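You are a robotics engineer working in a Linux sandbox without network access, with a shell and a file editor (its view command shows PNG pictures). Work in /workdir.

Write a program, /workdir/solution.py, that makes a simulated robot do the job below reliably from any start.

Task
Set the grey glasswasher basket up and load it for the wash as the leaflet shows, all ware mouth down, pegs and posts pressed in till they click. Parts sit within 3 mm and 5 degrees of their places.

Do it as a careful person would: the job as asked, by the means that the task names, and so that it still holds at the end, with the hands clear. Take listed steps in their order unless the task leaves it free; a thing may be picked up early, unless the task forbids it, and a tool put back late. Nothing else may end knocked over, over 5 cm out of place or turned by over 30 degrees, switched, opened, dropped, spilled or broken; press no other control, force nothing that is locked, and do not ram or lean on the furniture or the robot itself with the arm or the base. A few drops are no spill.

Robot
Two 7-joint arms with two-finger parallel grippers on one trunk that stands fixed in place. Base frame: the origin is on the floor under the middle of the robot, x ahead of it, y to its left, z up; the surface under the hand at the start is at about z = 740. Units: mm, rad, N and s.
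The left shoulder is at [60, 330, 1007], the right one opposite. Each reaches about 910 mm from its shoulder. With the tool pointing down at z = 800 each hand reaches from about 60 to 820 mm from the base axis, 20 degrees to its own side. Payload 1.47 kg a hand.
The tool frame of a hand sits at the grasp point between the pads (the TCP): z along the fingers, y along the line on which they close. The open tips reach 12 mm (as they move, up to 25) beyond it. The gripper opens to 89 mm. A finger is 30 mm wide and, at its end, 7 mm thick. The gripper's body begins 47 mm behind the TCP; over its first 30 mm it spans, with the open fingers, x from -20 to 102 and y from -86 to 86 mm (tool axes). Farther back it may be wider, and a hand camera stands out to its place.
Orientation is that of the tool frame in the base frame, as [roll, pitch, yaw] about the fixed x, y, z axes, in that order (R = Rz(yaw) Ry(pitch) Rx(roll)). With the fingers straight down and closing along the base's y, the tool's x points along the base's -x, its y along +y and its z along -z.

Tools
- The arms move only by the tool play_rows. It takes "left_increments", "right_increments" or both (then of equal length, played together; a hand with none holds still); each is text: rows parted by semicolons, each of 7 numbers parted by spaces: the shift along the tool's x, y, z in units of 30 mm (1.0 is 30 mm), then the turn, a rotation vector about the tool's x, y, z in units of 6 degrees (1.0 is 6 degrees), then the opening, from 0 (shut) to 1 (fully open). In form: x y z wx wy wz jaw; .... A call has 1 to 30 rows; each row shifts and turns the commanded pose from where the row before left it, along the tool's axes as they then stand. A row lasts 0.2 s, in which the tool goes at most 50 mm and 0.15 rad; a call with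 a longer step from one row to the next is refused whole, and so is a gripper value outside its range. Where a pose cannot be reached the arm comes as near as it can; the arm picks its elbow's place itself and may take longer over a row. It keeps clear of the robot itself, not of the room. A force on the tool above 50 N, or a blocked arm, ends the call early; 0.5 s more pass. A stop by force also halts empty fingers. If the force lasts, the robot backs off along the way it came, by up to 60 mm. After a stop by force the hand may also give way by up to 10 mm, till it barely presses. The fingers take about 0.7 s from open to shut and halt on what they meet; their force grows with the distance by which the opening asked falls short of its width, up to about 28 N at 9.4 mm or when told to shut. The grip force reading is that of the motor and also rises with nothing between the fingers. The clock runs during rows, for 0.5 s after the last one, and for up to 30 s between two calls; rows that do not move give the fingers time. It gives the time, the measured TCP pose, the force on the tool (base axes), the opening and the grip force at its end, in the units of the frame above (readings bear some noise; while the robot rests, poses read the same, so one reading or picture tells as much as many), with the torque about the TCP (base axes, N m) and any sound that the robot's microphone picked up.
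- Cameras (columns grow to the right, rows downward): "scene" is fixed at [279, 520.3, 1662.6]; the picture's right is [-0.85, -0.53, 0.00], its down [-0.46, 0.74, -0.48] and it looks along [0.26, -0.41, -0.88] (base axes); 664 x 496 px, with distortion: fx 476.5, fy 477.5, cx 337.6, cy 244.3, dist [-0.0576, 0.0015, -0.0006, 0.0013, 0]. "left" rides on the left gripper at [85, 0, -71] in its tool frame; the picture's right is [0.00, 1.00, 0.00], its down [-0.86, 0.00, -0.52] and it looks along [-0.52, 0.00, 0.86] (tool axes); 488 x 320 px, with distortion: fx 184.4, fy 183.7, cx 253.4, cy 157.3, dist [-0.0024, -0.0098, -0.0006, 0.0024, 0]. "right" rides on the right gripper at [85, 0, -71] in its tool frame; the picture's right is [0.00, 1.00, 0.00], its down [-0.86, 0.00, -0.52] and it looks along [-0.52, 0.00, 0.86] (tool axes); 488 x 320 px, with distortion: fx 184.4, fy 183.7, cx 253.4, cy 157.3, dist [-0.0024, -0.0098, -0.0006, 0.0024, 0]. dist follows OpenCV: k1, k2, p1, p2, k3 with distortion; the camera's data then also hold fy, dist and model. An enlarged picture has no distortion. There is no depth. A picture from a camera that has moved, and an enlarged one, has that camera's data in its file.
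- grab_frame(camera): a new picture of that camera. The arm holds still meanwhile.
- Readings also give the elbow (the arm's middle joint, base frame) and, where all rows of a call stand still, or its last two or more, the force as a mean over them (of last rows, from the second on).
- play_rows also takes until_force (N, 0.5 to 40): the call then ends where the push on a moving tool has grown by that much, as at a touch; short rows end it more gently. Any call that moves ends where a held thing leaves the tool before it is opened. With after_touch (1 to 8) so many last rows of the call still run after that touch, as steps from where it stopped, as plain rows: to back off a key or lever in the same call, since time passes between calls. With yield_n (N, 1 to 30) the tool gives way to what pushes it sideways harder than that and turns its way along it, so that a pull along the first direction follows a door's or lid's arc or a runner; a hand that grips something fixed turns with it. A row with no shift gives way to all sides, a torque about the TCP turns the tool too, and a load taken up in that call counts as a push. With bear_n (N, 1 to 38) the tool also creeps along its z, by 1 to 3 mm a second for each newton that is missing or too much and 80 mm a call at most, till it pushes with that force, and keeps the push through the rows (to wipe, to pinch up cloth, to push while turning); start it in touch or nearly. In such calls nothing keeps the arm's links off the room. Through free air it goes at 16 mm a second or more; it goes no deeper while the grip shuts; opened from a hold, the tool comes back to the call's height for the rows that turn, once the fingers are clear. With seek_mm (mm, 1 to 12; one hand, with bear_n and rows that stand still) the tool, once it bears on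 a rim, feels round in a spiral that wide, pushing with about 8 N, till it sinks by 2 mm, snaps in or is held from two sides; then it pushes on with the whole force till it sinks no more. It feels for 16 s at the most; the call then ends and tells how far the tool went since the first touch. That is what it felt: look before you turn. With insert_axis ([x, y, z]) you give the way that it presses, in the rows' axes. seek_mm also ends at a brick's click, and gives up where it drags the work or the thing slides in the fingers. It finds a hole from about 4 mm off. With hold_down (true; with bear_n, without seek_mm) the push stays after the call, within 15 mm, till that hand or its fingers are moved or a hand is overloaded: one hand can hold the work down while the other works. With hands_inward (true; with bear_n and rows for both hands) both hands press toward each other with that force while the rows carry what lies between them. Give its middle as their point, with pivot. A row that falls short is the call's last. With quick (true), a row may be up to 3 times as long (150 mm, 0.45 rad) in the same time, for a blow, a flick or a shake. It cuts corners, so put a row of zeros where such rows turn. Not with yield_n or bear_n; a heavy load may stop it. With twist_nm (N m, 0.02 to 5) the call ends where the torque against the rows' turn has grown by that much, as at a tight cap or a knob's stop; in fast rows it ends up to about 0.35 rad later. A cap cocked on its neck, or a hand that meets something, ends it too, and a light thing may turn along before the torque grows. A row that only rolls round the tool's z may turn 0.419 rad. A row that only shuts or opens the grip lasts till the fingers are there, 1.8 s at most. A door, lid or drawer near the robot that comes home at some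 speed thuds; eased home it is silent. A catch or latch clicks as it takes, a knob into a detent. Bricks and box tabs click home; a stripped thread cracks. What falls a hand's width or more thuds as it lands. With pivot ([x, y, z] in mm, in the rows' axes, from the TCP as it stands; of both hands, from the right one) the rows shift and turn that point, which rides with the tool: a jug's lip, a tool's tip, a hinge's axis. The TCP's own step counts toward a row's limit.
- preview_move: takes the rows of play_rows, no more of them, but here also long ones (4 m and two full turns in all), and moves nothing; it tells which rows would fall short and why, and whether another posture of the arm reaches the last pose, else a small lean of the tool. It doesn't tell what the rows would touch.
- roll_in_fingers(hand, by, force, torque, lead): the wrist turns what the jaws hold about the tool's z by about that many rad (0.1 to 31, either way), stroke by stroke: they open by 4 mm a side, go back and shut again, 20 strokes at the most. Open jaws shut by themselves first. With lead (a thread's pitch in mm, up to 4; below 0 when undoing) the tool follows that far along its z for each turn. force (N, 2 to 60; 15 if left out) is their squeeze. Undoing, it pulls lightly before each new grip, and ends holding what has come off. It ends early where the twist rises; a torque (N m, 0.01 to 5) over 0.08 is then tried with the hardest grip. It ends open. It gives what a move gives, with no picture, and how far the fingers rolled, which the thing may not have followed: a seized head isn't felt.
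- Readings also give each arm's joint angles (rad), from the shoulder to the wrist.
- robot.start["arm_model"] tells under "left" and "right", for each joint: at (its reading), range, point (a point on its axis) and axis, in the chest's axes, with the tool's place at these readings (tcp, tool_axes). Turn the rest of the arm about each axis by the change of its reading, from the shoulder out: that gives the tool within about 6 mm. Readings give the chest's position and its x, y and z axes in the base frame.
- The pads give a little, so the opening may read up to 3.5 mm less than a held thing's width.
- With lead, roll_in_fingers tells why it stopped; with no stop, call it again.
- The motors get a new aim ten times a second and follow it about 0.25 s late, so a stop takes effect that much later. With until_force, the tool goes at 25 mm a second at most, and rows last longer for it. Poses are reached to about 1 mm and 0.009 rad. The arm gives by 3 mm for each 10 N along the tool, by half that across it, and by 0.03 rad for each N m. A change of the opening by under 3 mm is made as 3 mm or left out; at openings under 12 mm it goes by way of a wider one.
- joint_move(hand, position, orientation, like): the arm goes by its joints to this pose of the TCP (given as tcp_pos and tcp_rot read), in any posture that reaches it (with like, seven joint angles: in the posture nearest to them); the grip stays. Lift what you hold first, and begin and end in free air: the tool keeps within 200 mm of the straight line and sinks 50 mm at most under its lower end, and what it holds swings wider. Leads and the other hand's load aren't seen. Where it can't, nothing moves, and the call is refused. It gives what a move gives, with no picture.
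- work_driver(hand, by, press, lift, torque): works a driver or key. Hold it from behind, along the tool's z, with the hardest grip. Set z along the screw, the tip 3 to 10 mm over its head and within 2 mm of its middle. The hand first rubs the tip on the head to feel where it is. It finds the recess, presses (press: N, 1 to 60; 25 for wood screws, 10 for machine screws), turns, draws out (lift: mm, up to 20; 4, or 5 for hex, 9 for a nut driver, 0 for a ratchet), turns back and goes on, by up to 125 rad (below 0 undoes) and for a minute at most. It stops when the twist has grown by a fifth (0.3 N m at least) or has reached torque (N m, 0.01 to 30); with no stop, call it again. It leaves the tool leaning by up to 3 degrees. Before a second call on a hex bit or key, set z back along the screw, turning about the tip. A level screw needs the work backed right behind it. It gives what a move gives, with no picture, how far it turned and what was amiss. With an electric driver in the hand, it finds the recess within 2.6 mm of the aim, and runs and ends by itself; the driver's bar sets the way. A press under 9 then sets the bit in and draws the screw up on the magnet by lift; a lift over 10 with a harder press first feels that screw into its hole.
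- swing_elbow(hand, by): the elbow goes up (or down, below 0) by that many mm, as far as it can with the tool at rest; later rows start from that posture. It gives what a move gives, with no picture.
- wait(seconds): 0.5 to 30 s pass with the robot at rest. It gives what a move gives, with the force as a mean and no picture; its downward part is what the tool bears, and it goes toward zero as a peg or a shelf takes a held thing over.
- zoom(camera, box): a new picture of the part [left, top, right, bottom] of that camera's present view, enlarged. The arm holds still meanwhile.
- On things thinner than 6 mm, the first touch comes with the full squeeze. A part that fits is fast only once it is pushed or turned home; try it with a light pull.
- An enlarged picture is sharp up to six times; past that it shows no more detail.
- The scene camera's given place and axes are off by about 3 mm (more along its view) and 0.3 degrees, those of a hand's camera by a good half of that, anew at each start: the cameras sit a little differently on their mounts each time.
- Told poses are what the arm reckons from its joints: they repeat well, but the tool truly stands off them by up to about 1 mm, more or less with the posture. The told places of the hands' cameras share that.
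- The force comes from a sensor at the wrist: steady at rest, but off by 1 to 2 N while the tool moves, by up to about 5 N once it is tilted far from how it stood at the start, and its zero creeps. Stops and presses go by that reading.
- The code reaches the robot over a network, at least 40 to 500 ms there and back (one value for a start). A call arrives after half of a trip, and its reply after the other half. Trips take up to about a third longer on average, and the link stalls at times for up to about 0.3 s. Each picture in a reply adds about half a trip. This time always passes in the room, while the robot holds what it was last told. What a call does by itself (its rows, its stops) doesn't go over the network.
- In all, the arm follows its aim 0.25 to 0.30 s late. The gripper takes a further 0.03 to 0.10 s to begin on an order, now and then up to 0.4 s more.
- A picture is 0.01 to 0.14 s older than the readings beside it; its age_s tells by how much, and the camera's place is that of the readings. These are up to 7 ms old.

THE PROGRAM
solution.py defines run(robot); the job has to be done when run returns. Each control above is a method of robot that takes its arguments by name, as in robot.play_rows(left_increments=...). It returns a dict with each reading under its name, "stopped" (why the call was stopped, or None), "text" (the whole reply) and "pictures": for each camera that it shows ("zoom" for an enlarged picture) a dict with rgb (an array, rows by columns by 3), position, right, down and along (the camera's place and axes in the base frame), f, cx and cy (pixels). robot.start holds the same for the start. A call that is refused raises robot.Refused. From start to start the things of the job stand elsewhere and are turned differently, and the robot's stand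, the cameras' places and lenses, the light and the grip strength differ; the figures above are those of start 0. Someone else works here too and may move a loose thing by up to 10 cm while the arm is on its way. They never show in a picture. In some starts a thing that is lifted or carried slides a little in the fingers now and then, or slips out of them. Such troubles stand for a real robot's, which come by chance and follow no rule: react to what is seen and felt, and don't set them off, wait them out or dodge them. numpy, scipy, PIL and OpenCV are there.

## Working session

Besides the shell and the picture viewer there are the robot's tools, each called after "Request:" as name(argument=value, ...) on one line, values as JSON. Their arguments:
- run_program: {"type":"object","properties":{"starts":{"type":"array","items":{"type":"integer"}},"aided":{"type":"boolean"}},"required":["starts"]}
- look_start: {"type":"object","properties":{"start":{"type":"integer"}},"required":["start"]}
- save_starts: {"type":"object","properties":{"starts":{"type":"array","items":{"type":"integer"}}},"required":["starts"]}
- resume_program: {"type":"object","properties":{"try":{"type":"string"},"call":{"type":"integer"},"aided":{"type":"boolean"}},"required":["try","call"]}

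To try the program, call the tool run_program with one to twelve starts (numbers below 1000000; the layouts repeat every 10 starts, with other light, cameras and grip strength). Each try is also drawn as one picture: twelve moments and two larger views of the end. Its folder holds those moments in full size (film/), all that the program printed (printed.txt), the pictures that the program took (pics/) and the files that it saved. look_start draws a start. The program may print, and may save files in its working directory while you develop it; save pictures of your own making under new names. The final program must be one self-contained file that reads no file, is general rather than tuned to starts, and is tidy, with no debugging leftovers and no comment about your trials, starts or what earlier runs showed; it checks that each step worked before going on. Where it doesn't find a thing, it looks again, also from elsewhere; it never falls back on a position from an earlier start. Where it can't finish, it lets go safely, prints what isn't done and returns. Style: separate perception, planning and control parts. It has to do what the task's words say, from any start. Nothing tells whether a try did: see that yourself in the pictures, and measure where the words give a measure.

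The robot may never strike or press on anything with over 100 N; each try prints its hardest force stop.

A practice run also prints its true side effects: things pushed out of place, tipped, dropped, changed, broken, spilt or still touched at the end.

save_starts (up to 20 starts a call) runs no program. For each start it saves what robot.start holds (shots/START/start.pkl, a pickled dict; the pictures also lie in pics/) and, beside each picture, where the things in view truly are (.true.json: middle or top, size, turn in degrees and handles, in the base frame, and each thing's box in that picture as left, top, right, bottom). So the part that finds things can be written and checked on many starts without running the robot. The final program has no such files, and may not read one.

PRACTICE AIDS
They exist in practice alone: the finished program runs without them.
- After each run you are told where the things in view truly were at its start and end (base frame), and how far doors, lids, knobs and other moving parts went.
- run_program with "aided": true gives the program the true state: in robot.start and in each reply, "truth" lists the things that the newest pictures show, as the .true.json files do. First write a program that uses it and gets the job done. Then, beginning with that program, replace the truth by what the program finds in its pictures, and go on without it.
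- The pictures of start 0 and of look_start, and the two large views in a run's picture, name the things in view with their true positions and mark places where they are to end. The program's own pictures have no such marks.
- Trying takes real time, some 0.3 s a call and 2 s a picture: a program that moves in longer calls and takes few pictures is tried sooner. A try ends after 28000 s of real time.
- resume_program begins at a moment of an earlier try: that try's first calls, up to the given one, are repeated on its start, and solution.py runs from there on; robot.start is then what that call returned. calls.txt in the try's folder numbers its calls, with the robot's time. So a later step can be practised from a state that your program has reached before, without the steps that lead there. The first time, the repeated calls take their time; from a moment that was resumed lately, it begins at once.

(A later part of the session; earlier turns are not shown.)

```bash
cd /workdir && cat src/65_skills.py
```

```text
# =============================================================================
# Control: looking and moving about the table
# =============================================================================

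PARTS_SIDE = [(-130, 40), (-130, -180), (-130, -400), (130, -400), (170, -180), (170, 40)]
WARE_SIDE = [(60, 200), (60, 360), (-110, 360), (-110, 200)]


def from_direction(wanted, weight=2.0):
    """The cost of a line of sight that should be this one."""
    return lambda direction: weight * angle_between(direction, wanted) ** 2


def across(views, target, angle=45 * DEG):
    """The cost of a line of sight that should cross those of the given views, and come from above."""
    def cost(direction):
        crossing = sum((angle_between(direction, target - view.eye) - angle) ** 2 for view in views)
        return 4 * crossing + 0.7 * angle_between(direction, -Z) ** 2
    return cost


def around(point, reach):
    return np.add(point[0], (-reach, reach)), np.add(point[1], (-reach, reach))


class Scout:
    """Moves the arms about the table and keeps the scene up to date."""

    def __init__(self, rig, scene):
        self.rig, self.scene = rig, scene

    def other_arm(self, arm):
        """The solids of the other arm and of what it holds."""
        other = self.rig.other(arm)
        return other.solids + (other.load.solids if other.held else [])

    def route(self, arm, goal):
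        router = Router(arm.chain, arm.joints, arm.opening, arm.held, self.scene.solids(), self.other_arm(arm))
        poses = router.plan(arm.aim, goal, self.scene.table)
        return poses if poses and (self.rig.other(arm).parked or not arm.would_meet_itself(poses)) else None

    def travel(self, arm, goal):
        poses = self.route(arm, goal)
        if poses is None:
            raise Blocked(f"there is no free way for the {arm.side} hand")
        arm.follow(poses)

    def park(self, arm):
        """Bring an arm to its rest, and into its usual posture if it has strayed from that."""
        if not arm.parked:
            self.travel(arm, arm.rest)
        shoulder, elbow, forearm = arm.joints[[0, 2, 4]]
        if not arm.held and not (abs(shoulder) < 1 and -0.45 < elbow < 1.1 and abs(forearm) < 1):
            arm.change_posture(arm.rest)

    def spread(self, arm):
        """Open a hand fully, after lifting it if it has no room for that."""
        if room(arm.pose, FULL_OPENING, self.scene.solids(), 22) < 22:
            self.travel(arm, within_reach(arm.chain, shifted(arm.aim, Z * 70)))
        arm.set_jaw(FULL_OPENING)

    def free_arm(self, point):
        """The empty hand that is nearer to the point."""
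        return min(self.rig.arms, key=lambda arm: (bool(arm.held), np.linalg.norm(arm.chain.shoulder - point)))

    def go_to_view(self, arm, points, distance, direction_cost, without=None, keep_clear=()):
        """Bring a hand's camera to where it sees the points; tells whether that could be done."""
        screens = [solid for solid in self.scene.solids(without)[1:] + self.rig.other(arm).solids
                   if solid.distance(points).min() < distance]
        barred = []
        while len(barred) < 4:
            pose = plan_view(arm.chain, arm.pose, arm.opening, self.scene.solids(), [*self.other_arm(arm), *keep_clear],
                             points, distance, direction_cost, screens, barred)
            if pose is None:
                break
            poses = self.route(arm, pose)
            if poses:
                arm.follow(poses)
                return True
            barred.append(pose)
        return False

    def close_views(self, points, margin, distance, without=None, count=2):
        """Enlarged views of the points from different sides, and from new ones after each miss there."""
        arm, misses = self.free_arm(points.mean(0)), self.scene.misses_at(points.mean(0))
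        first = turn(Z * 2.1 * misses) @ (0.5 if misses else 0.3, 0, -1)
        self.park(self.rig.other(arm))
        self.spread(arm)
        views = []
        for _ in range(count):
            cost = across(views, points.mean(0)) if views else from_direction(first)
            if self.go_to_view(arm, points, distance, cost, without):
                arm.calibrate()
                views.append(arm.look(points, margin))
        if not views:
            raise Trouble("no view could be had")
        return views

    def sweep(self, spots):
        """Whole pictures from high over the given spots of the table."""
        views = []
        for spot in spots:
            arm = self.free_arm(spot)
            self.park(self.rig.other(arm))
            self.spread(arm)
            if self.go_to_view(arm, spot[None], 340, from_direction(-Z, 4)):
                arm.calibrate()
                views.append(arm.look())
        return views

    # --- The basket ---

    def find_basket(self):
        """Find the basket with no guess but the table's height."""
        for spot in ((580, 50), (560, 250), (560, -150), (700, 50)):
            views = self.sweep([np.array([*spot, TABLE_GUESS])])
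            if views:
                basket = match_marks(BASKET, views, np.add(spot[0], (-170, 170)), np.add(spot[1], (-250, 250)),
                                     TABLE_GUESS + BASKET_HEIGHT + np.arange(-24, 25, 8), np.arange(-30, 31, 2) * DEG)
                if self.measure_basket(basket, views, 0.45) and self.check_basket():
                    return
        raise Trouble("the basket is not to be seen")

    def basket_views(self):
        return self.close_views(carry(self.scene.basket.pose, BASKET.marks[0][::20]), 20, 290)

    def check_basket(self):
        """Measure the basket from close by; tells whether it is about where it was thought to be."""
        return self.measure_basket(self.scene.basket, self.basket_views(), 0.6)

    def measure_basket(self, basket, views, least_score):
        for reaches in ((9, 7, 5, 4), (3, 2, 1.2, 0.8)):
            load = [place.thing.at(basket.pose) for place in self.scene.places if place.thing]
            basket = fit(basket, views, LEVEL, reaches=reaches, blockers=solids_of(load + self.scene.loose))
        if basket.score > least_score:
            self.scene.basket = basket
        return basket.score > least_score

    # --- Loose things ---

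    def survey(self, kinds, attempt=0):
        """Look over the table for these kinds; later attempts look farther afield and from elsewhere."""
        scene = self.scene
        own_side, other_side = (WARE_SIDE, PARTS_SIDE) if kinds[0] in WARE else (PARTS_SIDE, WARE_SIDE)
        offsets = np.add(own_side + other_side * (attempt > 0), [(0, 0), (-45, 60), (45, -60)][attempt % 3])
        views = self.sweep([scene.basket.pose[:3, 3] + (x, y, -BASKET_HEIGHT) for x, y in offsets])
        area = scene.span((-250, 340), (-560, 560) if attempt else (130, 520) if kinds[0] in WARE else (-560, 135))
        if not scene.fixtures and own_side is PARTS_SIDE:
            scene.fixtures = find_leaflet(views, *scene.span((130, 400), (-450, 350)), scene.table)
            scene.fixtures += find_canisters(views, *scene.span((-100, 300), (-680, -460)), scene.table)
        self.note(kinds, views, *area, anyhow=attempt > 0)

    def look_round(self, thing):
        """Look for a thing near where it was last known to be."""
        scene = self.scene
        scene.forget([thing])
        spot = np.array([*thing.middle[:2], scene.table + 30])
        self.note([thing.kind], self.close_views(spot[None], 150, 300, count=3), *around(spot, 135), anyhow=True)

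    def note(self, kinds, views, xs, ys, anyhow):
        """Replace what is known of these kinds in an area by what the views show."""
        scene = self.scene
        scene.forget([thing for thing in scene.loose if thing.kind in kinds
                      and xs[0] < thing.middle[0] < xs[1] and ys[0] < thing.middle[1] < ys[1]])
        for kind in kinds:
            if scene.missing(kind):
                dividers = [thing for thing in scene.loose if thing.kind in DIVIDERS]
                if kind.stem and dividers and scene.holder is None:
                    scene.holder = holder_under(dividers, views, scene.table)
                scene.loose += self.search(kind, views, xs, ys, anyhow)
        for thing in scene.loose:
            if thing.kind in kinds and thing.kind in WARE:
                thing.score = max(thing.score, support(thing, views, scene.solids(thing)[1:]))

    def search(self, kind, views, xs, ys, anyhow=False):
        """Things of a kind in an area, as they are wont to lie, or else anyhow."""
        scene, table = self.scene, self.scene.table
        if kind in DIVIDERS:
            found = find_dividers(kind, views, xs, ys, table + HOLDER_HEIGHT + DIVIDER_HEIGHT)
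            return [thing for thing in found if clearance(thing.middle, [scene.inside]) > 0]
        tries = 3 + 3 * scene.missing(kind)
        others = scene.placed + [thing for thing in scene.loose if not thing.kind.stem and thing.score > SURE]
        blockers = solids_of(others + [scene.basket]) + (scene.holder.solids[1:] if scene.holder else [])
        taken = blockers + scene.fixtures
        if kind in WARE:
            found = find_round(kind, views, xs, ys, [table + TRAY_HEIGHT + kind.height / 2], Z[None], UPRIGHT, tries,
                               blockers, taken + [scene.inside])
        else:
            heights = table + np.r_[kind.radius + np.array([0, 7, 15]), [50] * (kind is POST)]
            found = find_round(kind, views, xs, ys, heights, LYING_OR_STANDING, LOOSE, tries, blockers,
                               taken + [scene.inside])
            found = [best_of([thing, refit_spigot(thing, views, blockers)]) if 0.5 < thing.score < 0.9 else thing
                     for thing in found]
        if anyhow:
            heights = table + np.arange(0.9 * kind.radius, 2 * kind.radius + 85, 0.6 * kind.radius)
            found += find_round(kind, views, xs, ys, heights, ANY_DIRECTION, LOOSE, tries, blockers,
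                                taken + solids_of(thing for thing in found if thing.score > PLAIN))
        return without_overlaps(filter(scene.admits, found))

    def inspect(self, hint):
        """Look closely at a thing; returns it as it is now, or None if it is not there, and the views."""
        scene, kind = self.scene, hint.kind
        views = self.close_views(hint.skin(25), 50 if kind.stem else 15, 200 if kind.stem else 250, hint)
        scene.forget([hint])
        if kind.stem:
            self.note_neighbours(hint, views)
        frame, reaches = hint.pose[:3, :3], (7, 5, 3, 2, 1.2, 0.8)
        blockers = [solid for solid in scene.solids()[1:] if solid.distance(hint.middle) > 0]
        if kind.stem:
            seen = refit_spigot(fit(hint, views, LOOSE, frame, reaches, blockers), views, blockers)
            seen = laid_flat(seen, views, scene.floor_under(seen.middle), blockers)
        else:
            seen = steady_fit(hint, views, (20, 20, 1, 0.002, 0.002, 0.2), (20, 20, 4, 0.05, 0.05, 0.2), frame, reaches,
                              blockers)
        if proven(seen) and (kind in DIVIDERS or scene.admits(seen)):
            scene.loose.append(seen)
        rivals = [thing for thing in scene.loose
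                  if thing.kind is kind and np.linalg.norm(thing.middle - hint.middle) < 18 and proven(thing)]
        best = best_of(rivals)
        scene.forget([thing for thing in rivals if thing is not best])
        return best, views

    def note_neighbours(self, hint, views):
        """Measure the holder and the small parts that the views show whole."""
        scene = self.scene

        def in_sight(thing):
            return min(view.sees(thing.corners).mean() for view in views) > 0.7

        near = [thing for thing in scene.loose if thing.kind.stem and in_sight(thing)]
        if scene.holder and clearance(hint.middle, scene.holder.solids[1:]) < 45:
            scene.holder = fit(scene.holder, views, (1.5, 1.5, 0.1, 1e-4, 1e-4, 0.005), reaches=(3, 2, 1.2, 0.8),
                               blockers=solids_of(near + [hint]))
        found = [thing for kind in PEGS + [POST] if scene.missing(kind)
                 for thing in self.search(kind, views, *around(hint.middle, 60)) if proven(thing) and in_sight(thing)]
        scene.forget([thing for thing in scene.loose if thing.kind.stem and (
            thing in near and thing.score < PLAIN or clearance(thing.middle, solids_of(found)) < 0)])
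        scene.loose += found

    def locate(self, kind):
        """A loose thing of this kind, seen from close by, and the views that show it."""
        scene = self.scene
        for attempt in range(4):
            for _ in range(8):
                hint = max((thing for thing in scene.loose if thing.kind is kind), key=scene.promise, default=None)
                if hint is None or scene.promise(hint) < (0.6, 0.5, 0.3, -np.inf)[attempt]:
                    break
                thing, views = self.inspect(hint)
                if thing:
                    return thing, views
                scene.misses.append(hint.middle)
                if hint.score > (PLAIN if kind.stem else SURE):
                    self.look_round(hint)
            if attempt < 3:
                self.survey([kind], attempt)
        raise Trouble(f"no {kind.name} is to be found")


# =============================================================================
# Control: handling things
# =============================================================================

class Handler:
    """Picks things up, passes them between the hands and seats them."""

    def __init__(self, rig, scene, scout):
        self.rig, self.scene, self.scout = rig, scene, scout

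    @contextmanager
    def venture(self, tool):
        """Remembers the tool pose if the step goes wrong, so that another is tried next."""
        try:
            yield
        except Trouble:
            self.scene.failed_tools.append(tool)
            raise

    def take(self, arm, thing, tool, grasp):
        """Feel the way in to a grasp and close the hand; tells whether the thing is between the fingers."""
        arm.settle(backed(tool, 30))
        if arm.feel(30 * tool[:3, 2], 4) > 27:
            arm.set_jaw(0)
            if max(0 if grasp.rough else grasp.width - 5, EMPTY_GRIP) < arm.opening < grasp.width + 2.5:
                arm.held = Thing(thing.kind, inverse(arm.pose) @ thing.pose, 0 if grasp.rough else thing.score)
                return True
            arm.set_jaw(grasp.opening)
        arm.move(backed(tool, APPROACH))
        return False

    def best_pick(self, scene, thing, place):
        """The cost, the grasp and the arm for picking a thing up; the grasp is None if there is no way."""
        plans = [(*plan_pick(arm.chain, self.rig.other(arm).chain, scene, thing, place), arm) for arm in self.rig.arms]
        return min(plans, key=lambda plan: plan[0])

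    def grab(self, thing, views, grasp, arm, solids):
        """Go to a thing among the given solids, see that it is still there, and close the hand on it."""
        self.scout.park(self.rig.other(arm))
        arm.set_jaw(grasp.opening)
        with self.venture(thing.pose @ grasp.tool):
            self.scout.travel(arm, backed(thing.pose @ grasp.tool, APPROACH))
            view = arm.look(thing.corners, 8)
            freedom = (2, 2, 2, 0.03, 0.03, 0.03) if thing.kind.stem else (2, 2, 0.5, 0.002, 0.002, 0.01)
            seen = fit(thing, views + [view], freedom, reaches=(2.5, 1.5, 1), blockers=solids[1:])
            if support(seen, [view], solids[1:]) < GLIMPSED:
                raise Astray("is no longer where it was", thing)
            if not self.take(arm, seen, seen.pose @ grasp.tool, grasp):
                raise Astray("did not come between the fingers", thing)

    def pick(self, thing, views, grasp, arm):
        self.grab(thing, views, grasp, arm, self.scene.solids(thing))
        self.scene.forget([thing])
        self.scene.vacated.append(arm.load)
        arm.feel(Z * 24, 20, 4)

    def check_load(self, arm, views):
        """Measure how the thing sits in the fingers."""
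        load = find_in_hand(arm.load, arm.pose, views, self.scene.solids()[1:])
        if load is None:
            arm.check_grip()
            raise Trouble(f"the {arm.held.kind.name} can't be made out in the hand")
        arm.held = load.at(inverse(arm.pose))

    def hand_over(self, giver, pose, grasp):
        taker, kind = self.rig.other(giver), giver.held.kind
        self.scout.park(taker)
        with self.venture(pose @ grasp.tool):
            self.scout.travel(giver, pose @ giver.grasp.tool)
            taker.set_jaw(grasp.opening)
            self.scout.travel(taker, backed(pose @ grasp.tool, APPROACH))
            self.check_load(giver, [arm.look(giver.load.corners, 12) for arm in (giver, taker)])
            tool = nearest_twin(giver.load, pose) @ grasp.tool
            if least_gap(carry(tool, finger_points(round(grasp.width))), giver.solids, 3) < 0:
                raise Trouble(f"the {kind.name} has shifted in the fingers")
            if not self.take(taker, giver.load, tool, grasp):
                raise Trouble(f"the {kind.name} could not be taken over")
        giver.held = None
        giver.set_jaw(max(giver.opening, 2 * kind.radius if kind.stem else 0) + 12)
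        giver.move(backed(giver.aim, APPROACH))
        self.check_load(taker, [arm.look(taker.load.corners, 12) for arm in (giver, taker)])
        self.scout.park(giver)

    def lay_down(self, arm):
        """Put the held thing on a free spot."""
        tool = plan_lay_down(arm.chain, self.scene, arm.load, arm.grasp)
        if tool is None:
            raise Trouble("there is no free spot")
        self.scout.park(self.rig.other(arm))
        with self.venture(tool):
            self.scout.travel(arm, shifted(tool, Z * 25))
        arm.settle(shifted(tool, Z * 20))
        arm.feel(-Z * 27, 3)
        self.scene.loose.append(Thing(arm.held.kind, arm.load.pose, 1.0))
        self.let_go(arm)

    def let_go(self, arm):
        arm.held = None
        arm.set_jaw(arm.opening + 10)
        arm.move(within_reach(arm.chain, shifted(arm.aim, Z * APPROACH)))

    # --- At the basket ---

    def registered(self, views, load=()):
        """Those of the views that show the basket in its place, each made to agree with it."""
        scene = self.scene
        views = [view for view in views if register(view, scene.basket, solids_of([*scene.placed, *load]))]
        if not views:
            raise Astray("is not where it was", scene.basket)
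        return views

    def height_left(self, arm, place):
        return arm.load.pose[2, 3] - self.scene.seat(place)[2, 3]

    def seating_tool(self, arm, place):
        """The tool pose that puts the held thing on its seat."""
        return nearest_twin(Thing(place.kind, self.scene.seat(place)), arm.load.pose) @ arm.grasp.tool

    def hover(self, arm, place, tool):
        """Hold the thing over its seat, clear of the basket's load; returns the arms that can watch it."""
        scout, watcher = self.scout, self.rig.other(arm)
        seated = arm.held.at(tool)
        rise = max(place.entry + 20, self.scene.skyline + 10 - seated.corners[:, 2].min())
        scout.park(watcher)
        scout.travel(arm, within_reach(arm.chain, shifted(tool, Z * rise)))
        watcher.set_jaw(FULL_OPENING)
        watching = scout.go_to_view(watcher, seated.skin(25) + Z * (place.entry + 14), 200 if place.kind.stem else 280,
                                    side_view(seated, tool), keep_clear=arm.solids_at(tool))
        return [arm, watcher] if watching else [arm]

    def line_up(self, arm, place, lookers):
        """Measure the held thing against the basket, and bring it close over its seat."""
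        mouth = self.scene.seat(place)[:3, 3] + Z * place.entry / 2
        for _ in range(4):
            points = np.vstack([arm.load.corners, mouth])
            self.check_load(arm, self.registered([looker.look(points, 22) for looker in lookers], [arm.load]))
            tool = self.seating_tool(arm, place)
            if pose_gap(tool, arm.pose)[1] > 0.12 or room(tool, arm.opening, self.scene.solids(place), 2) < -1:
                raise Trouble(f"the {place.kind.name} has shifted in the fingers")
            aside = np.abs(arm.held.at(tool).corners - arm.load.corners)[:, :2].max()
            if aside < 0.8 and self.height_left(arm, place) < place.entry + 22:
                break
            arm.settle(shifted(tool, Z * (place.entry + 8)))

    def lower(self, arm, place, short_by):
        """Lower the thing by feel, trying a little to each side where it catches; tells whether it got down."""
        for aside in (0 * X, 1.3 * X, -2.6 * X, 1.3 * (X + Y), -2.6 * Y):
            if aside.any():
                arm.play([shifted(arm.aim, arm.load.pose[:3, :3] @ aside + Z * 2.5)])
            arm.feel(-Z * (self.height_left(arm, place) - short_by), 5)
            if self.height_left(arm, place) < max(short_by, 0) + 2:
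                return True
        return False

    def insert(self, arm, place):
        """Bring the lined-up thing down on its seat; tells whether it went in."""
        if place.kind in DIVIDERS:
            return self.lower(arm, place, -2)
        if place.kind in WARE:
            if not self.lower(arm, place, 3):
                return False
            arm.settle(self.seating_tool(arm, place))
            return True
        arm.feel(-Z * (self.height_left(arm, place) + 3), 5)
        if self.height_left(arm, place) < place.entry + 2:
            arm.press(self.height_left(arm, place) + 1.5, 30)
        return self.height_left(arm, place) < place.entry - 4

    def seat(self, arm, place, tool):
        """Put the held thing in its place, and measure how it sits."""
        scene, clicks = self.scene, self.rig.clicks
        with self.venture(tool):
            lookers = self.hover(arm, place, tool)
            self.line_up(arm, place, lookers)
            if not self.insert(arm, place):
                arm.feel(Z * (place.entry + 10 - self.height_left(arm, place)), 25, 4)
                raise Trouble("it did not go in")
        seated = arm.load
        place.thing = Thing(place.kind, inverse(scene.basket.pose) @ seated.pose)
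        place.clicked = bool(place.kind.stem) and self.rig.clicks > clicks
        self.let_go(arm)
        self.measure(place, self.registered([looker.look(seated.corners, 22) for looker in lookers]))
        self.scout.park(self.rig.other(arm))

    def mend(self, place):
        """Look again at a thing that sits badly; press it home, or lift it out for another try."""
        scene = self.scene
        views = self.scout.close_views(place.thing.at(scene.basket.pose).corners, 22, 230, place)
        self.measure(place, self.registered(views))
        if place.done:
            return
        seated, thing = place.thing, place.thing.at(scene.basket.pose)
        place.thing, place.tries = None, place.tries + 1
        if thing.score < GLIMPSED:
            raise Astray("is not in its place", thing)
        _, grasp, arm = self.best_pick(scene, thing, place)
        place.thing = seated
        if grasp is None:
            raise Trouble("it sits badly and can't be taken out")
        if place.kind.stem and place.tries % 3 and np.linalg.norm((seated.pose - place.pose)[:2, 3]) < 2.5:
            return self.press_home(arm, place, (thing.pose @ grasp.tool)[:3, :3])
        self.grab(thing, views, grasp, arm, scene.solids(place))
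        place.thing = None
        arm.feel(Z * (place.entry + 10), 25, 4)

    def press_home(self, arm, place, axes):
        """Press on the top of a peg or post with the shut fingers."""
        top = carry(self.scene.basket.pose @ place.thing.pose, Z * place.kind.height)
        tool, clicks = make_pose(top + Z * 10 - axes[:, 2] * tip_reach(0), axes), self.rig.clicks
        self.scout.park(self.rig.other(arm))
        arm.set_jaw(0)
        self.scout.travel(arm, shifted(tool, Z * 10))
        arm.settle(tool)
        arm.feel(-Z * 16, 4)
        arm.press(place.entry + 2, 39)
        place.clicked = self.rig.clicks > clicks
        if place.clicked:
            place.thing = Thing(place.kind, place.pose)
        arm.move(within_reach(arm.chain, shifted(arm.aim, Z * APPROACH)))

    def measure(self, place, views):
        """Measure how a thing sits in the basket."""
        scene, kind = self.scene, place.kind
        thing, blockers = place.thing.at(scene.basket.pose), scene.solids(place)[1:]
        reaches = (6, 4, 3, 2, 1.2, 0.8)
        if kind in WARE:
            standing = Thing(kind, shifted(scene.seat(place), (thing.middle - scene.seat(place)[:3, 3]) * (1, 1, 0)))
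            seen = steady_fit(standing, views, (5, 5, 0.3, 0.001, 0.001, 0.1), (5, 5, 5, 0.05, 0.05, 0.1),
                              reaches=reaches, blockers=blockers)
        else:
            freedom = (5, 5, 5, 0.004, 0.004, 0.1) if kind.stem else (0.2, 3, 0.5, 0.03, 0.005, 0.03)
            seen = fit(thing, views, freedom, thing.pose[:3, :3], reaches, blockers)
        place.thing = seen.at(inverse(scene.basket.pose))
```

```bash
cd /workdir && cat src/50_planning.py
```

```text
# =============================================================================
# Planning: the scene, grasps, views and routes
# =============================================================================

@dataclass(eq=False)
class Place:
    """Where the leaflet wants a thing."""
    name: str
    kind: Kind
    pose: np.ndarray        # in the basket's frame
    entry: float            # how far over its seat the thing is free of the basket
    thing: Thing = None     # what has been put there, in the basket's frame
    clicked: bool = False
    tries: int = 0

    @property
    def error(self):
        """By what distance and angle the thing is off."""
        target = Thing(self.kind, nearest_twin(Thing(self.kind, self.pose), self.thing.pose))
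        return float(np.linalg.norm(target.middle - self.thing.middle)), pose_gap(target.pose, self.thing.pose)[1]

    @property
    def done(self):
        if self.clicked or self.thing is None or self.thing.score < GLIMPSED:
            return self.clicked
        distance, angle = self.error
        if self.kind.stem:
            return distance < 1.5 and self.tries > 1
        return distance < min(2.0 + 0.3 * self.tries, 2.9) and angle < 4 * DEG


def leaflet_places():
    """The places in the order of the leaflet's steps."""
    places = [Place(f"{name} long divider", LONG_DIVIDER, make_pose((x, 0, 4), turn(Z * np.pi / 2)), 42)
              for name, x in (("far", 35), ("near", -35))]
    places += [Place(f"{name} cross divider", CROSS_DIVIDER, make_pose((0, y, 4)), 46)
               for name, y in (("left", 37), ("right", -37))]
    places += [Place(kind.name, kind, make_pose((x, y, 0)), 12) for kind, (x, y) in zip(PEGS, PEG_SOCKETS)]
    places += [Place(f"{name} {kind.name}", kind, make_pose((x, y, -BASKET_DEPTH)), 46)
               for kind, x in zip(WARE, (70, 0, -70)) for name, y in (("right", -74), ("middle", 0), ("left", 74))]
    places += [Place(f"{name} post", POST, make_pose((x, y, 0)), 14)
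               for name, (x, y) in zip(("far left", "far right", "near left", "near right"), POST_SOCKETS)]
    return places


class Scene:
    """What is known of the table and the things on it."""

    def __init__(self):
        self.basket = None
        self.holder = None
        self.fixtures = []      # solids of the leaflet and other bystanders
        self.loose = []
        self.places = leaflet_places()
        self.vacated = []       # things as they stood before they were picked up
        self.misses = []        # spots where a look or a grasp came to nothing
        self.failed_tools = []  # tool poses at which a step went wrong

    @property
    def table(self):
        return self.basket.pose[2, 3] - BASKET_HEIGHT if self.basket else TABLE_GUESS

    @property
    def placed(self):
        return [place.thing.at(self.basket.pose) for place in self.places if place.thing]

    @property
    def inside(self):
        """The space in and over the basket."""
        return Solid.box((-114, 114), (-120, 120), (-BASKET_HEIGHT, 60)).at(self.basket.pose)

    @property
    def skyline(self):
        """The height of the basket with its load."""
        return max(solid.top for solid in solids_of([self.basket] + self.placed))

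    def floor_under(self, point):
        on_holder = self.holder and self.holder.solids[0].distance(np.array([*point[:2], self.table + 3])) < 0
        return self.table + HOLDER_HEIGHT * bool(on_holder)

    def admits(self, thing):
        """Whether a round thing could truly be there, and not in the table, the basket or its load."""
        radii = spine(thing.kind)[1]
        gaps = clearance(core(thing), solids_of([self.basket] + self.placed)) - radii
        return gaps.min() > -5.5 and (core(thing)[:, 2] - radii).min() > self.table - 8

    def seat(self, place):
        return self.basket.pose @ place.pose

    def missing(self, kind):
        return sum(place.kind is kind and not place.thing for place in self.places)

    def next_place(self, kind):
        return next((place for place in self.places if place.kind is kind and not place.thing), None)

    def place_under(self, thing):
        """The empty place into which the thing may have fallen."""
        place = self.next_place(thing.kind)
        return place if place and np.linalg.norm((self.seat(place) - thing.pose)[:2, 3]) < 12 else None

    def forget(self, things):
        self.loose = [thing for thing in self.loose if thing not in things]

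    def misses_at(self, point):
        return sum(np.linalg.norm(spot - point) < 25 for spot in self.misses)

    def promise(self, thing):
        """How well worth while it is to go for this thing."""
        return thing.score - 0.3 * self.misses_at(thing.middle)

    def risk(self, tool):
        """The extra cost of a tool pose that is like those at which a step went wrong."""
        near = [other for other in self.failed_tools if np.linalg.norm((other - tool)[:3, 3]) < 8]
        return 2 * sum(pose_gap(other, tool)[1] < 0.4 for other in near)

    def variant(self, without=(), finished=False):
        """The scene as it would be without some loose things, or with all places filled."""
        scene = copy.copy(self)
        scene.forget(without)
        if finished:
            scene.places = [replace(place, thing=Thing(place.kind, place.pose)) for place in self.places]
        return scene

    def span(self, xs, ys):
        """Ranges of x and y, given relative to the basket."""
        return np.add(xs, self.basket.pose[0, 3]), np.add(ys, self.basket.pose[1, 3])

    def solids(self, without=None):
        """Everything that a hand may run into, or that may hide something."""
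        if self.basket is None:
            return []
        things = [self.basket] + [self.holder] * (self.holder is not None)
        things += [thing for thing in self.loose if thing.score > SURE]
        things += [place.thing.at(self.basket.pose) for place in self.places if place.thing and place is not without]
        top = Solid.box((0, 1500), (-1500, 1500), (self.table - 60, self.table - FLOOR_GIVE))
        return [top] + self.fixtures + [solid for thing in things if thing is not without for solid in thing.solids]


def cheapest(options, extra_cost):
    """The least total cost among (cost, option) pairs, and its option; extra costs are never negative."""
    best = (np.inf, None)
    for cost, option in sorted(options, key=lambda pair: pair[0]):
        if cost >= best[0]:
            break
        cost += extra_cost(option)
        if cost < best[0]:
            best = (cost, option)
    return best


def shortfall(value, wanted, least):
    """No cost at the wanted value, a cost of one at the least that will do, and no way below it."""
    return np.inf if value < least else max(0.0, (wanted - value) / (wanted - least))


# --- Room for the hand -------------------------------------------------------

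@lru_cache(maxsize=None)
def finger_points(opening):
    return np.vstack([solid.skin(4.5) for solid in finger_solids(opening)])


@lru_cache(maxsize=None)
def body_points(opening):
    return np.vstack([solid.skin(16) for solid in body_solids(opening) + [CAMERA_SOLID]])


def least_gap(points, solids, enough):
    """The least distance of the points from the solids, as far as it is less than enough."""
    middle, radius = bounding_ball(points)
    for solid in near_line(solids, middle, middle, radius + enough):
        enough = min(enough, solid.distance(points).min())
    return enough


def room(tool, opening, solids, enough=20.0, margin=5.0):
    """The gap that the hand leaves; its body counts as thicker than it is by the margin."""
    opening = round(opening)
    gap = least_gap(carry(tool, finger_points(opening)), solids, enough)
    return gap if gap < 0 else least_gap(carry(tool, body_points(opening)), solids, gap + margin) - margin


def link_room(chain, joints, solids, enough):
    """The gap that the arm leaves between its shoulder and its wrist."""
    return least_gap(chain.link_points(joints), solids, enough + Chain.LINK_RADIUS) - Chain.LINK_RADIUS


def backed(tool, distance):
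    return shifted(tool, -distance * tool[:3, 2])


def reach_cost(chain, tool, other_arm=()):
    """What it costs the arm to hold the tool so, beside the solids of the other arm."""
    cost = 0.6 * shortfall(chain.slack(tool), 15, 0)
    joints = chain.posture(tool) if np.isfinite(cost) else None
    if joints is None:
        return np.inf
    if other_arm:
        cost += shortfall(link_room(chain, joints, other_arm, 45), 45, 12)
    return cost + 0.04 * joints[6] ** 2 + 0.05 * joints[4] ** 2 + max(0.0, 0.6 - joints[5])


def lean_cost(tool):
    """Prefers a hand that points down and closes level."""
    return 1.5 * np.arccos(np.clip(-tool[2, 2], -1, 1)) ** 2 + 6 * tool[2, 1] ** 2


# --- Grasps ------------------------------------------------------------------

@dataclass(eq=False)
class Grasp:
    tool: np.ndarray        # the tool's pose in the thing's frame
    width: float
    cost: float
    play: float = 12.0      # by how much the jaws open wider
    rough: bool = False     # whether the thing turns as the jaws close

    @property
    def opening(self):
        return min(self.width + self.play, FULL_OPENING)

    def spun(self, angle):
        return replace(self, tool=make_pose(axes=turn(Z * angle)) @ self.tool)


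def top_grasps(kind):
    """Grasps from above, as fit for putting the thing in its place."""
    if kind.profile is None:
        half = kind.solids[0].half[0]
        return [Grasp(make_pose((along, 0, -depth), turn(X * lean * DEG) @ pointing_down(0, pitch * DEG))
                      @ make_pose((0, 0, -tip_reach(3))), 3.0,
                      (along / 70) ** 2 + (pitch / 30) ** 2 + abs(lean) / 2 + (20 - depth) / 20, 16.0)
                for along in np.linspace(20 - half, half - 20, 7) for pitch in (0, -12, 12, -24, 24)
                for lean, depth in ((0, 20), (-3, 15), (3, 15), (-6, 12), (6, 12), (-10, 10), (10, 10))]
    grasps = []
    for cover, cost in {22: ((17, 0), (13, 0.4)), 56: ((28, 0), (20, 0.4))}.get(kind.height, ((24, 0), (17, 0.5))):
        width = 2 * kind.radius_at(kind.height - cover)
        for pitch in np.array([0, -12, 12, -24, 24, -36, 36]) * DEG:
            tool = make_pose(Z * (kind.height - cover), pointing_down(0, pitch))
            tool = tool @ make_pose((-8 * np.sin(pitch), 0, -tip_reach(width)))
            grasps += [Grasp(tool, width, cost + 2 * pitch ** 2 + extra, play) for play, extra in ((12, 0), (7, 0.5))]
    return grasps


def side_grasps(kind):
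    """Grasps across a round thing that lies on its side, near its foot where that may be."""
    grasps = []
    for pitch, sense in itertools.product(np.arange(-60, 61, 15) * DEG, (1, -1)):
        axes = np.column_stack([sense * Z, sense * Y, -X]) @ turn(Y * pitch)
        for on_stem in ([False, True] if kind.stem and abs(pitch) < 20 * DEG else [False]):
            width = 2 * (kind.stem[1] if on_stem else kind.radius)
            pad = lattice(np.linspace(-14.5, 14.5, 30), [0], tip_reach(width) - np.arange(37)) @ axes.T
            for depth in {3.5, kind.radius * 0.55, min(kind.radius - 3, 14)}:
                offset = -depth - pad[:, 0].min()
                touching = pad[np.abs(pad[:, 0] + offset) < 0.8, 2]
                foot = -kind.stem[0] + 1.5 if on_stem else 0
                if on_stem:
                    shifts = [-3.5 - pad[np.abs(pad[:, 0] + offset) < kind.radius, 2].max()]
                else:
                    shifts = np.r_[7, np.arange(14, kind.height + 15, 8)] - touching.max()
                for shift in shifts:
                    ends = np.clip([touching.min() + shift, touching.max() + shift], foot, kind.height - 4)
                    cost = 0.8 * shortfall(np.ptp(ends), min(kind.height / 3, 16), 5.5) + max(0, 6 - depth) / 5
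                    cost += (0.02 * max(0, abs(ends.mean() - 0.4 * kind.height) - 12)) ** 2 + 0.15 * (sense < 0)
                    if np.isfinite(cost):
                        grasps += [Grasp(make_pose((offset, 0, shift), axes), width, cost + extra, play)
                                   for play, extra in ((13, 0), (6, 0.5))]
    return grasps


def end_grasps(kind):
    """Grasps of a peg or post by its two ends, which leave the hand free to lean."""
    if not kind.stem:
        return []
    width = kind.height + kind.stem[0]
    return [Grasp(make_pose(Z * (kind.height - width / 2), np.column_stack([-sense * Y, sense * Z, -X]))
                  @ make_pose((aside, 0, 4.5 - tip_reach(width))), width, 0.8 + extra, play)
            for aside in (0, -10, 10) for sense in (1, -1) for play, extra in ((12, 0), (6, 0.5))]


def rough_grasps(thing):
    """Grasps askew of a peg or post that lies; they serve only to move it out of a tight spot."""
    kind, grasps = thing.kind, []
    pad = lattice(np.linspace(-14.5, 14.5, 30), [0], tip_reach(2 * kind.radius) - np.arange(37))
    for yaw, pitch in lattice(np.arange(0, 360, 15), np.arange(-54, 55, 6)) * DEG:
        level, lean = make_pose(thing.middle, pointing_down(yaw)), turn(Y * pitch)
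        between_jaws, leaning = carry(inverse(level) @ thing.pose, np.vstack(kind.pieces))[:, 1], pad @ lean.T
        width, middle = np.ptp(between_jaws), (between_jaws.min() + between_jaws.max()) / 2
        sink = kind.radius - 2 - leaning[:, 2].max()
        touching = leaning[np.abs(leaning[:, 2] + sink) < 0.8, 0]
        askew = np.sin(2 * angle_between(thing.axis, level[:3, 1])) ** 2
        for share, play in lattice((0.5, 0.25, 0.75), (10, 4)):
            tool = level @ make_pose((-touching.min() - share * np.ptp(touching), middle, sink), lean)
            grasps.append(Grasp(inverse(thing.pose) @ tool, width, askew + abs(2 * share - 1) + 2 / play, play, True))
    return grasps


def spins(kind, step=15):
    """The turns about its own z that leave a thing looking the same."""
    return np.arange(0, 360, 180 if kind.profile is None else step) * DEG


def nearest_twin(thing, pose):
    """Of the poses in which the thing looks the same, the one that is turned most like the given pose."""
    twins = [thing.pose @ make_pose(axes=turn(Z * spin)) for spin in spins(thing.kind)]
    twin = max(twins, key=lambda twin: np.trace(twin[:3, :3].T @ pose[:3, :3]))
    return twin if thing.kind.profile is None else twin @ make_pose(axes=turn(Z * swing_and_roll(twin, pose)[1]))


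def grasp_cost(chain, tool, grasp, solids, way_in):
    """What it costs to bring the open hand in along the given way, and to close it."""
    gap = least_gap(carry(tool, finger_points(round(grasp.opening))), solids, 4)
    for pose, opening in [(tool, grasp.width)] + [(shifted(tool, share * way_in), grasp.opening)
                                                  for share in (0, 0.2, 0.5, 1)]:
        if gap < 0.8:
            return np.inf
        gap = room(pose, opening, solids, gap, 1.5 if grasp.rough else 5)
    if gap < 0.8 or chain.slack(shifted(tool, way_in)) < -8:
        return np.inf
    return 1.5 * shortfall(gap, 4, 0.8) + reach_cost(chain, tool)


def plan_place(chain, scene, place, grasp):
    """The cost and the tool pose for seating a thing that is held so."""
    seat, solids = scene.seat(place), scene.solids(place)
    tools = [seat @ grasp.spun(spin).tool for spin in spins(place.kind)]
    options = [(0.6 * shortfall(chain.slack(tool), 15, 0) + 0.1 * (1 - tool[0, 0]), tool) for tool in tools]
    return cheapest([(cost, tool) for cost, tool in options if tool[2, 2] < -0.6],
                    lambda tool: scene.risk(tool) + grasp_cost(chain, tool, grasp, solids, Z * (place.entry + 10)))


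def placing_grasps(chain, scene, place):
    """The grasps from above with which this arm can seat the thing, with that cost added."""
    grasps = []
    for grasp in sorted(top_grasps(place.kind), key=lambda grasp: grasp.cost):
        if place.kind.profile is not None and grasps and grasp.cost > min(other.cost for other in grasps) + 0.9:
            break
        grasp.cost += plan_place(chain, scene, place, grasp)[0]
        if np.isfinite(grasp.cost):
            grasps.append(grasp)
    return grasps


def takeovers(held, grasps, kind):
    """The (cost, grasp) pairs with which the other hand finds room beside the hand that holds a thing."""
    giver = [solid.at(held.tool) for solid in finger_solids(held.width)] + hand_solids(held.tool, held.opening)
    crosswise = yaw_of(held.tool @ make_pose(axes=turn(Z * np.pi / 2))) * (kind not in DIVIDERS)
    pairs = []
    for grasp in grasps:
        for spun in (grasp.spun(spin) for spin in spins(kind, 30) + crosswise):
            gap = least_gap(carry(spun.tool, finger_points(round(spun.width))), giver, 4)
            if gap > 1:
                apart = least_gap(carry(spun.tool, body_points(round(spun.opening))), giver, 30)
                pairs.append((spun.cost + shortfall(gap, 4, 1) + shortfall(apart, 30, 12), spun))
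    return [(cost, grasp) for cost, grasp in pairs if np.isfinite(cost)]


HANDOVER_COST = 1.5
DETOUR_COST = 5.0
ROUGH_COST = 8.0


def plan_pick(chain, other_chain, scene, thing, place):
    """The cost and the grasp for picking a thing up on its way to its place.

    A thing that stands is taken from above and goes straight there. One that
    lies is taken across and handed over. Where that can't be done, it is taken
    in any way, to be laid down at a better spot.
    """
    kind, scene = thing.kind, scene.variant([thing])
    solids = scene.solids()
    direct = placing_grasps(chain, scene, place) if thing.axis[2] > 0.7 else []
    indirect = side_grasps(kind) + end_grasps(kind) if kind.profile is not None else []
    onward = placing_grasps(other_chain, scene, place) if indirect else []
    options = []
    for grasp in direct + indirect:
        for spun in (grasp.spun(spin) for spin in spins(kind, 10)):
            tool = thing.pose @ spun.tool
            if tool[2, 2] < -0.45 and chain.slack(tool) > 0:
                cost = spun.cost + lean_cost(tool) + 0.1 * (1 - tool[0, 0]) + HANDOVER_COST * (grasp not in direct)
                options.append((cost, (spun, grasp)))
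    known = {}

    def extra_cost(option):
        spun, grasp = option
        tool = thing.pose @ spun.tool
        cost = scene.risk(tool) + grasp_cost(chain, tool, spun, solids, -APPROACH * tool[:3, 2])
        if np.isfinite(cost) and grasp not in direct:
            if grasp not in known:
                known[grasp] = min([cost for cost, _ in takeovers(grasp, onward, kind)] + [DETOUR_COST])
            cost += known[grasp]
        return cost

    cost, option = cheapest(options, extra_cost)
    plans = [(cost, option and option[0])]
    if cost > ROUGH_COST and kind.stem and abs(thing.axis[2]) < 0.35:
        plans.append(plan_rough_pick(chain, scene, thing))
    return min(plans, key=lambda plan: plan[0])


def plan_rough_pick(chain, scene, thing):
    solids = scene.solids()

    def extra_cost(grasp):
        tool = thing.pose @ grasp.tool
        return scene.risk(tool) + grasp_cost(chain, tool, grasp, solids, -APPROACH * tool[:3, 2])

    return cheapest([(ROUGH_COST + grasp.cost + lean_cost(thing.pose @ grasp.tool), grasp)
                     for grasp in rough_grasps(thing) if chain.slack(thing.pose @ grasp.tool) > 0], extra_cost)


def plan_handover(giver, taker, scene, place, held):
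    """The thing's pose for passing it between the hands, and the taker's grasp; None if there is no way."""
    pairs = sorted(takeovers(held, placing_grasps(taker, scene, place), place.kind), key=lambda pair: pair[0])[:24]
    solids = scene.solids()
    towards = np.sign(taker.shoulder[1])
    options = []
    for x, y, height in lattice((440, 520), (-120, 0, 120), (150, 210)):
        for lean, heading in lattice((30, 50, 70), (60, 90, 120, 150)) * DEG:
            axis = turn(Z * towards * heading) @ turn(Y * lean) @ Z
            level = make_pose((x, y, scene.table + height), axes_along(axis, Z))
            for spin in spins(place.kind, 30) - np.arctan2(*-held.tool[1::-1, 2]):
                pose = level @ make_pose(axes=turn(Z * spin))
                if (pose @ held.tool)[2, 2] < -0.3:
                    cost = height / 300 + abs(y + towards * 120) / 400 + abs(heading - 100 * DEG) / 3
                    cost += 0.3 * (lean_cost(pose @ held.tool) + 1.5 * lean ** 2)
                    options += [(cost + more, (pose, grasp)) for more, grasp in pairs]
    known = {}

    def hand_cost(chain, tool, opening, other_arm=()):
        cost = shortfall(room(tool, opening, solids, 40), 40, 20)
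        return cost + reach_cost(chain, tool, other_arm) if np.isfinite(cost) else cost

    def giving(pose):
        tool = pose @ held.tool
        cost = hand_cost(giver, tool, held.opening)
        return cost, giver.link_solids(giver.posture(tool)) if np.isfinite(cost) else None

    def extra_cost(option):
        pose, grasp = option
        if id(pose) not in known:
            known[id(pose)] = giving(pose)
        cost, links = known[id(pose)]
        tool = pose @ grasp.tool
        if links is None or room(backed(tool, APPROACH / 2), grasp.opening, links, 30) < 30:
            return np.inf
        cost += hand_cost(taker, tool, grasp.opening, links + hand_solids(pose @ held.tool, held.opening))
        return cost + scene.risk(tool)

    return cheapest(options, extra_cost)[1]


def resting_poses(scene, load):
    """The (cost, pose) pairs for leaving a held thing where one like it stood, or on a free spot as it hangs."""
    kind = load.kind
    pairs = [(0.0, thing.pose @ make_pose(axes=turn(Z * spin))) for thing in scene.vacated for spin in spins(kind, 30)
             if not kind.stem and (thing.kind is kind or thing.kind in WARE and kind in WARE)]
    if kind in DIVIDERS:
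        return pairs
    spots = list(carry(scene.basket.pose, lattice((-170, -140), np.arange(-90, 91, 45), [-BASKET_HEIGHT])))
    if scene.holder:
        spots += list(carry(scene.holder.pose, lattice(np.arange(25, 126, 25), (-25, 0, 25), [0])))
    level = unit(load.axis * (1, 1, 0)) if abs(load.axis[2]) < 0.7 else Z * np.sign(load.axis[2])
    axes = turn(unit(np.cross(load.axis, level)) * angle_between(load.axis, level)) @ load.pose[:3, :3]
    for spot in spots:
        solids = [solid for solid in scene.solids() if solid.top > spot[2] + 3]
        for yaw in np.arange(0, 360, 30) * DEG:
            pose = make_pose(spot, turn(Z * yaw) @ axes)
            points = carry(pose, np.vstack(kind.pieces))
            pose = shifted(pose, spot - (*points[:, :2].mean(0), points[:, 2].min()))
            cost = shortfall(least_gap(Thing(kind, pose).skin(6), solids, 30), 30, 8)
            pairs.append((cost + (spot[2] < scene.table + 2) + 0.2 * abs(pose[1, 2]), pose))
    return pairs


def plan_lay_down(chain, scene, load, held):
    """The tool pose for laying a thing down as it is held, within easy reach."""
    solids, things = scene.solids(), solids_of(thing for thing in scene.loose if proven(thing))
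    options = [(cost + 0.1 * lean_cost(pose @ held.tool), pose @ held.tool) for cost, pose in resting_poses(scene, load)
               if least_gap(Thing(load.kind, pose).skin(12), things, 2) > 1]
    return cheapest(options, lambda tool: scene.risk(tool)
                    + grasp_cost(chain, shifted(tool, 1.5 * Z), held, solids, 60 * Z))[1]


# --- Views and routes --------------------------------------------------------

SIGHT_LINE = unit([-0.42, 0, 0.9])     # in the tool frame, from the camera out over the fingertips


def plan_view(chain, tool, opening, solids, other_arm, points, distance, direction_cost, screens, barred):
    """A tool pose from which its camera sees the points, given the cost of each line of sight.

    The screens may hide the points; poses like the barred ones are left out.
    """
    target = points.mean(0)
    sight_axes = axes_along(SIGHT_LINE)
    options = []
    for direction in -spread_directions(range(0, 76, 15), 20 * DEG):
        seen = np.ones(len(points), bool)
        for solid in screens:
            seen &= ~solid.hides(target - distance * direction, points)
        cost = direction_cost(direction) + 3 * (1 - seen.mean())
        for yaw in np.arange(0, 360, 30) * DEG:
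            axes = axes_along(direction, turn(Z * yaw) @ X) @ sight_axes.T
            turning = np.linalg.norm(rotvec_of(tool[:3, :3].T @ axes))
            for farther in (1, 1.25, 1.6):
                pose = make_pose(target - farther * distance * direction - axes @ CAMERA_PLACE, axes)
                if chain.slack(pose) > 0 and pose[2, 2] < -0.1:
                    options.append((cost + 0.1 * lean_cost(pose) + 0.1 * turning + 2 * (farther - 1), pose))

    def extra_cost(pose):
        if any(way < 90 and angle < 0.7 for way, angle in (pose_gap(pose, other) for other in barred)):
            return np.inf
        cost = shortfall(room(pose, opening, solids + other_arm, 45), 45, 25)
        return cost + reach_cost(chain, pose, other_arm) if np.isfinite(cost) else cost

    return cheapest(options, extra_cost)[1]


def side_view(load, tool):
    """The cost of each line of sight for watching a held thing: low, and across that of the hand's own camera."""
    if load.kind.profile is None:
        return lambda direction: 3 * (0.7 - min(abs(direction @ tool[:3, 1]), 0.7)) + 0.5 * (direction[2] + 0.5) ** 2
    return lambda direction: 3 * (0.65 - min(abs(direction @ tool[:3, 1]), 0.65)) ** 2 + 3 * (direction[2] + 0.4) ** 2


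def within_reach(chain, tool):
    """The pose, drawn towards the shoulder if the arm would fall short of it."""
    inward = unit((chain.shoulder - tool[:3, 3]) * (1, 1, 0))
    return shifted(tool, inward * 1.1 * max(0.0, -4 - chain.slack(tool)))


class Router:
    """Finds a way for one arm, with what it holds, clear of the things and of the other arm."""

    AMPLE = np.array([15.0, 35.0, 15.0])    # hand to things, hand to the other arm, links to the other arm
    BARE = np.array([2.0, 8.0, 2.0])
    DODGES = ((0, 0), (90, 0), (0, 120), (180, 0), (0, 260), (120, 150))    # back, and to the arm's own side

    def __init__(self, chain, joints, opening, held, solids, other_arm):
        self.chain, self.joints, self.opening = chain, joints, opening
        self.solids, self.other_arm = solids, other_arm
        self.cargo = held.skin(8) if held else finger_points(round(opening))
        self.extent = np.vstack([self.cargo, body_points(round(opening))])
        self.least_height = CARRYING_HEIGHT if held else SAFE_HEIGHT

    def gaps(self, tool, joints):
        hand = [least_gap(carry(tool, self.cargo), solids, room(tool, self.opening, solids, enough))
                for solids, enough in zip((self.solids, self.other_arm), self.AMPLE)]
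        return np.array(hand + [link_room(self.chain, joints, self.other_arm, self.AMPLE[2])])

    def lifted(self, tool, height):
        return shifted(tool, Z * max(0.0, height - carry(tool, self.extent)[:, 2].min()))

    def dodged(self, tool, back, aside):
        side = np.sign(self.chain.shoulder[1])
        aside = np.clip(REST[1] - side * tool[1, 3], 0, aside)
        return shifted(tool, side * aside * Y - back * tool[:3, 2] * (1, 1, 0))

    def route(self, start, goal, extra_roll, height, dodge):
        first, last = self.dodged(start, *dodge), self.dodged(goal, *dodge)
        corners = [start, first, self.lifted(first, height), self.lifted(last, height), last, goal]
        poses = []
        for leg, (a, b) in enumerate(zip(corners, corners[1:])):
            if leg == 2:
                poses += [self.lifted(pose, height) for pose in blend(a, b, 0.14, 38, extra_roll, eased=True)]
            elif pose_gap(a, b)[0] > 1:
                poses += blend(a, b, 0.14, 30, eased=True)
        return [within_reach(self.chain, pose) for pose in poses[:-1]] + [goal]

    def lack(self, poses, wanted):
        """By how much the way falls short of the wanted gaps; endless if it can't be gone."""
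        lack, floor = 0.0, np.minimum(wanted, self.BARE)
        for pose, joints in zip(poses, self.chain.track(self.joints, poses)):
            gaps = self.gaps(pose, joints)
            if (gaps < floor).any() or joints[3] > max(Chain.MOST_FOLDED, self.joints[3]):
                return np.inf
            lack = max(lack, *(wanted - gaps))
        return lack

    def plan(self, start, goal, table):
        """Tool poses, one to a row, that lead up, across and down to the goal; None if there is no way."""
        wanted = self.gaps(start, self.joints)
        wanted[:2] = np.minimum(wanted, self.gaps(goal, self.joints))[:2]
        extra_roll = self.chain.winding(self.joints, start, goal)
        distance, angle = pose_gap(start, goal)
        heights = [-np.inf] if distance + 60 * (angle + abs(extra_roll)) < 130 else []
        heights += [table + self.least_height + 35 * k for k in range(5)]
        best = (np.inf, None)
        for dodge, height in itertools.product(self.DODGES, heights):
            poses = self.route(start, goal, extra_roll, height, dodge)
            best = min(best, (self.lack(poses, wanted - (2, 2, 4)), poses), key=lambda pair: pair[0])
            if best[0] == 0:
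                break
        return best[1]
```

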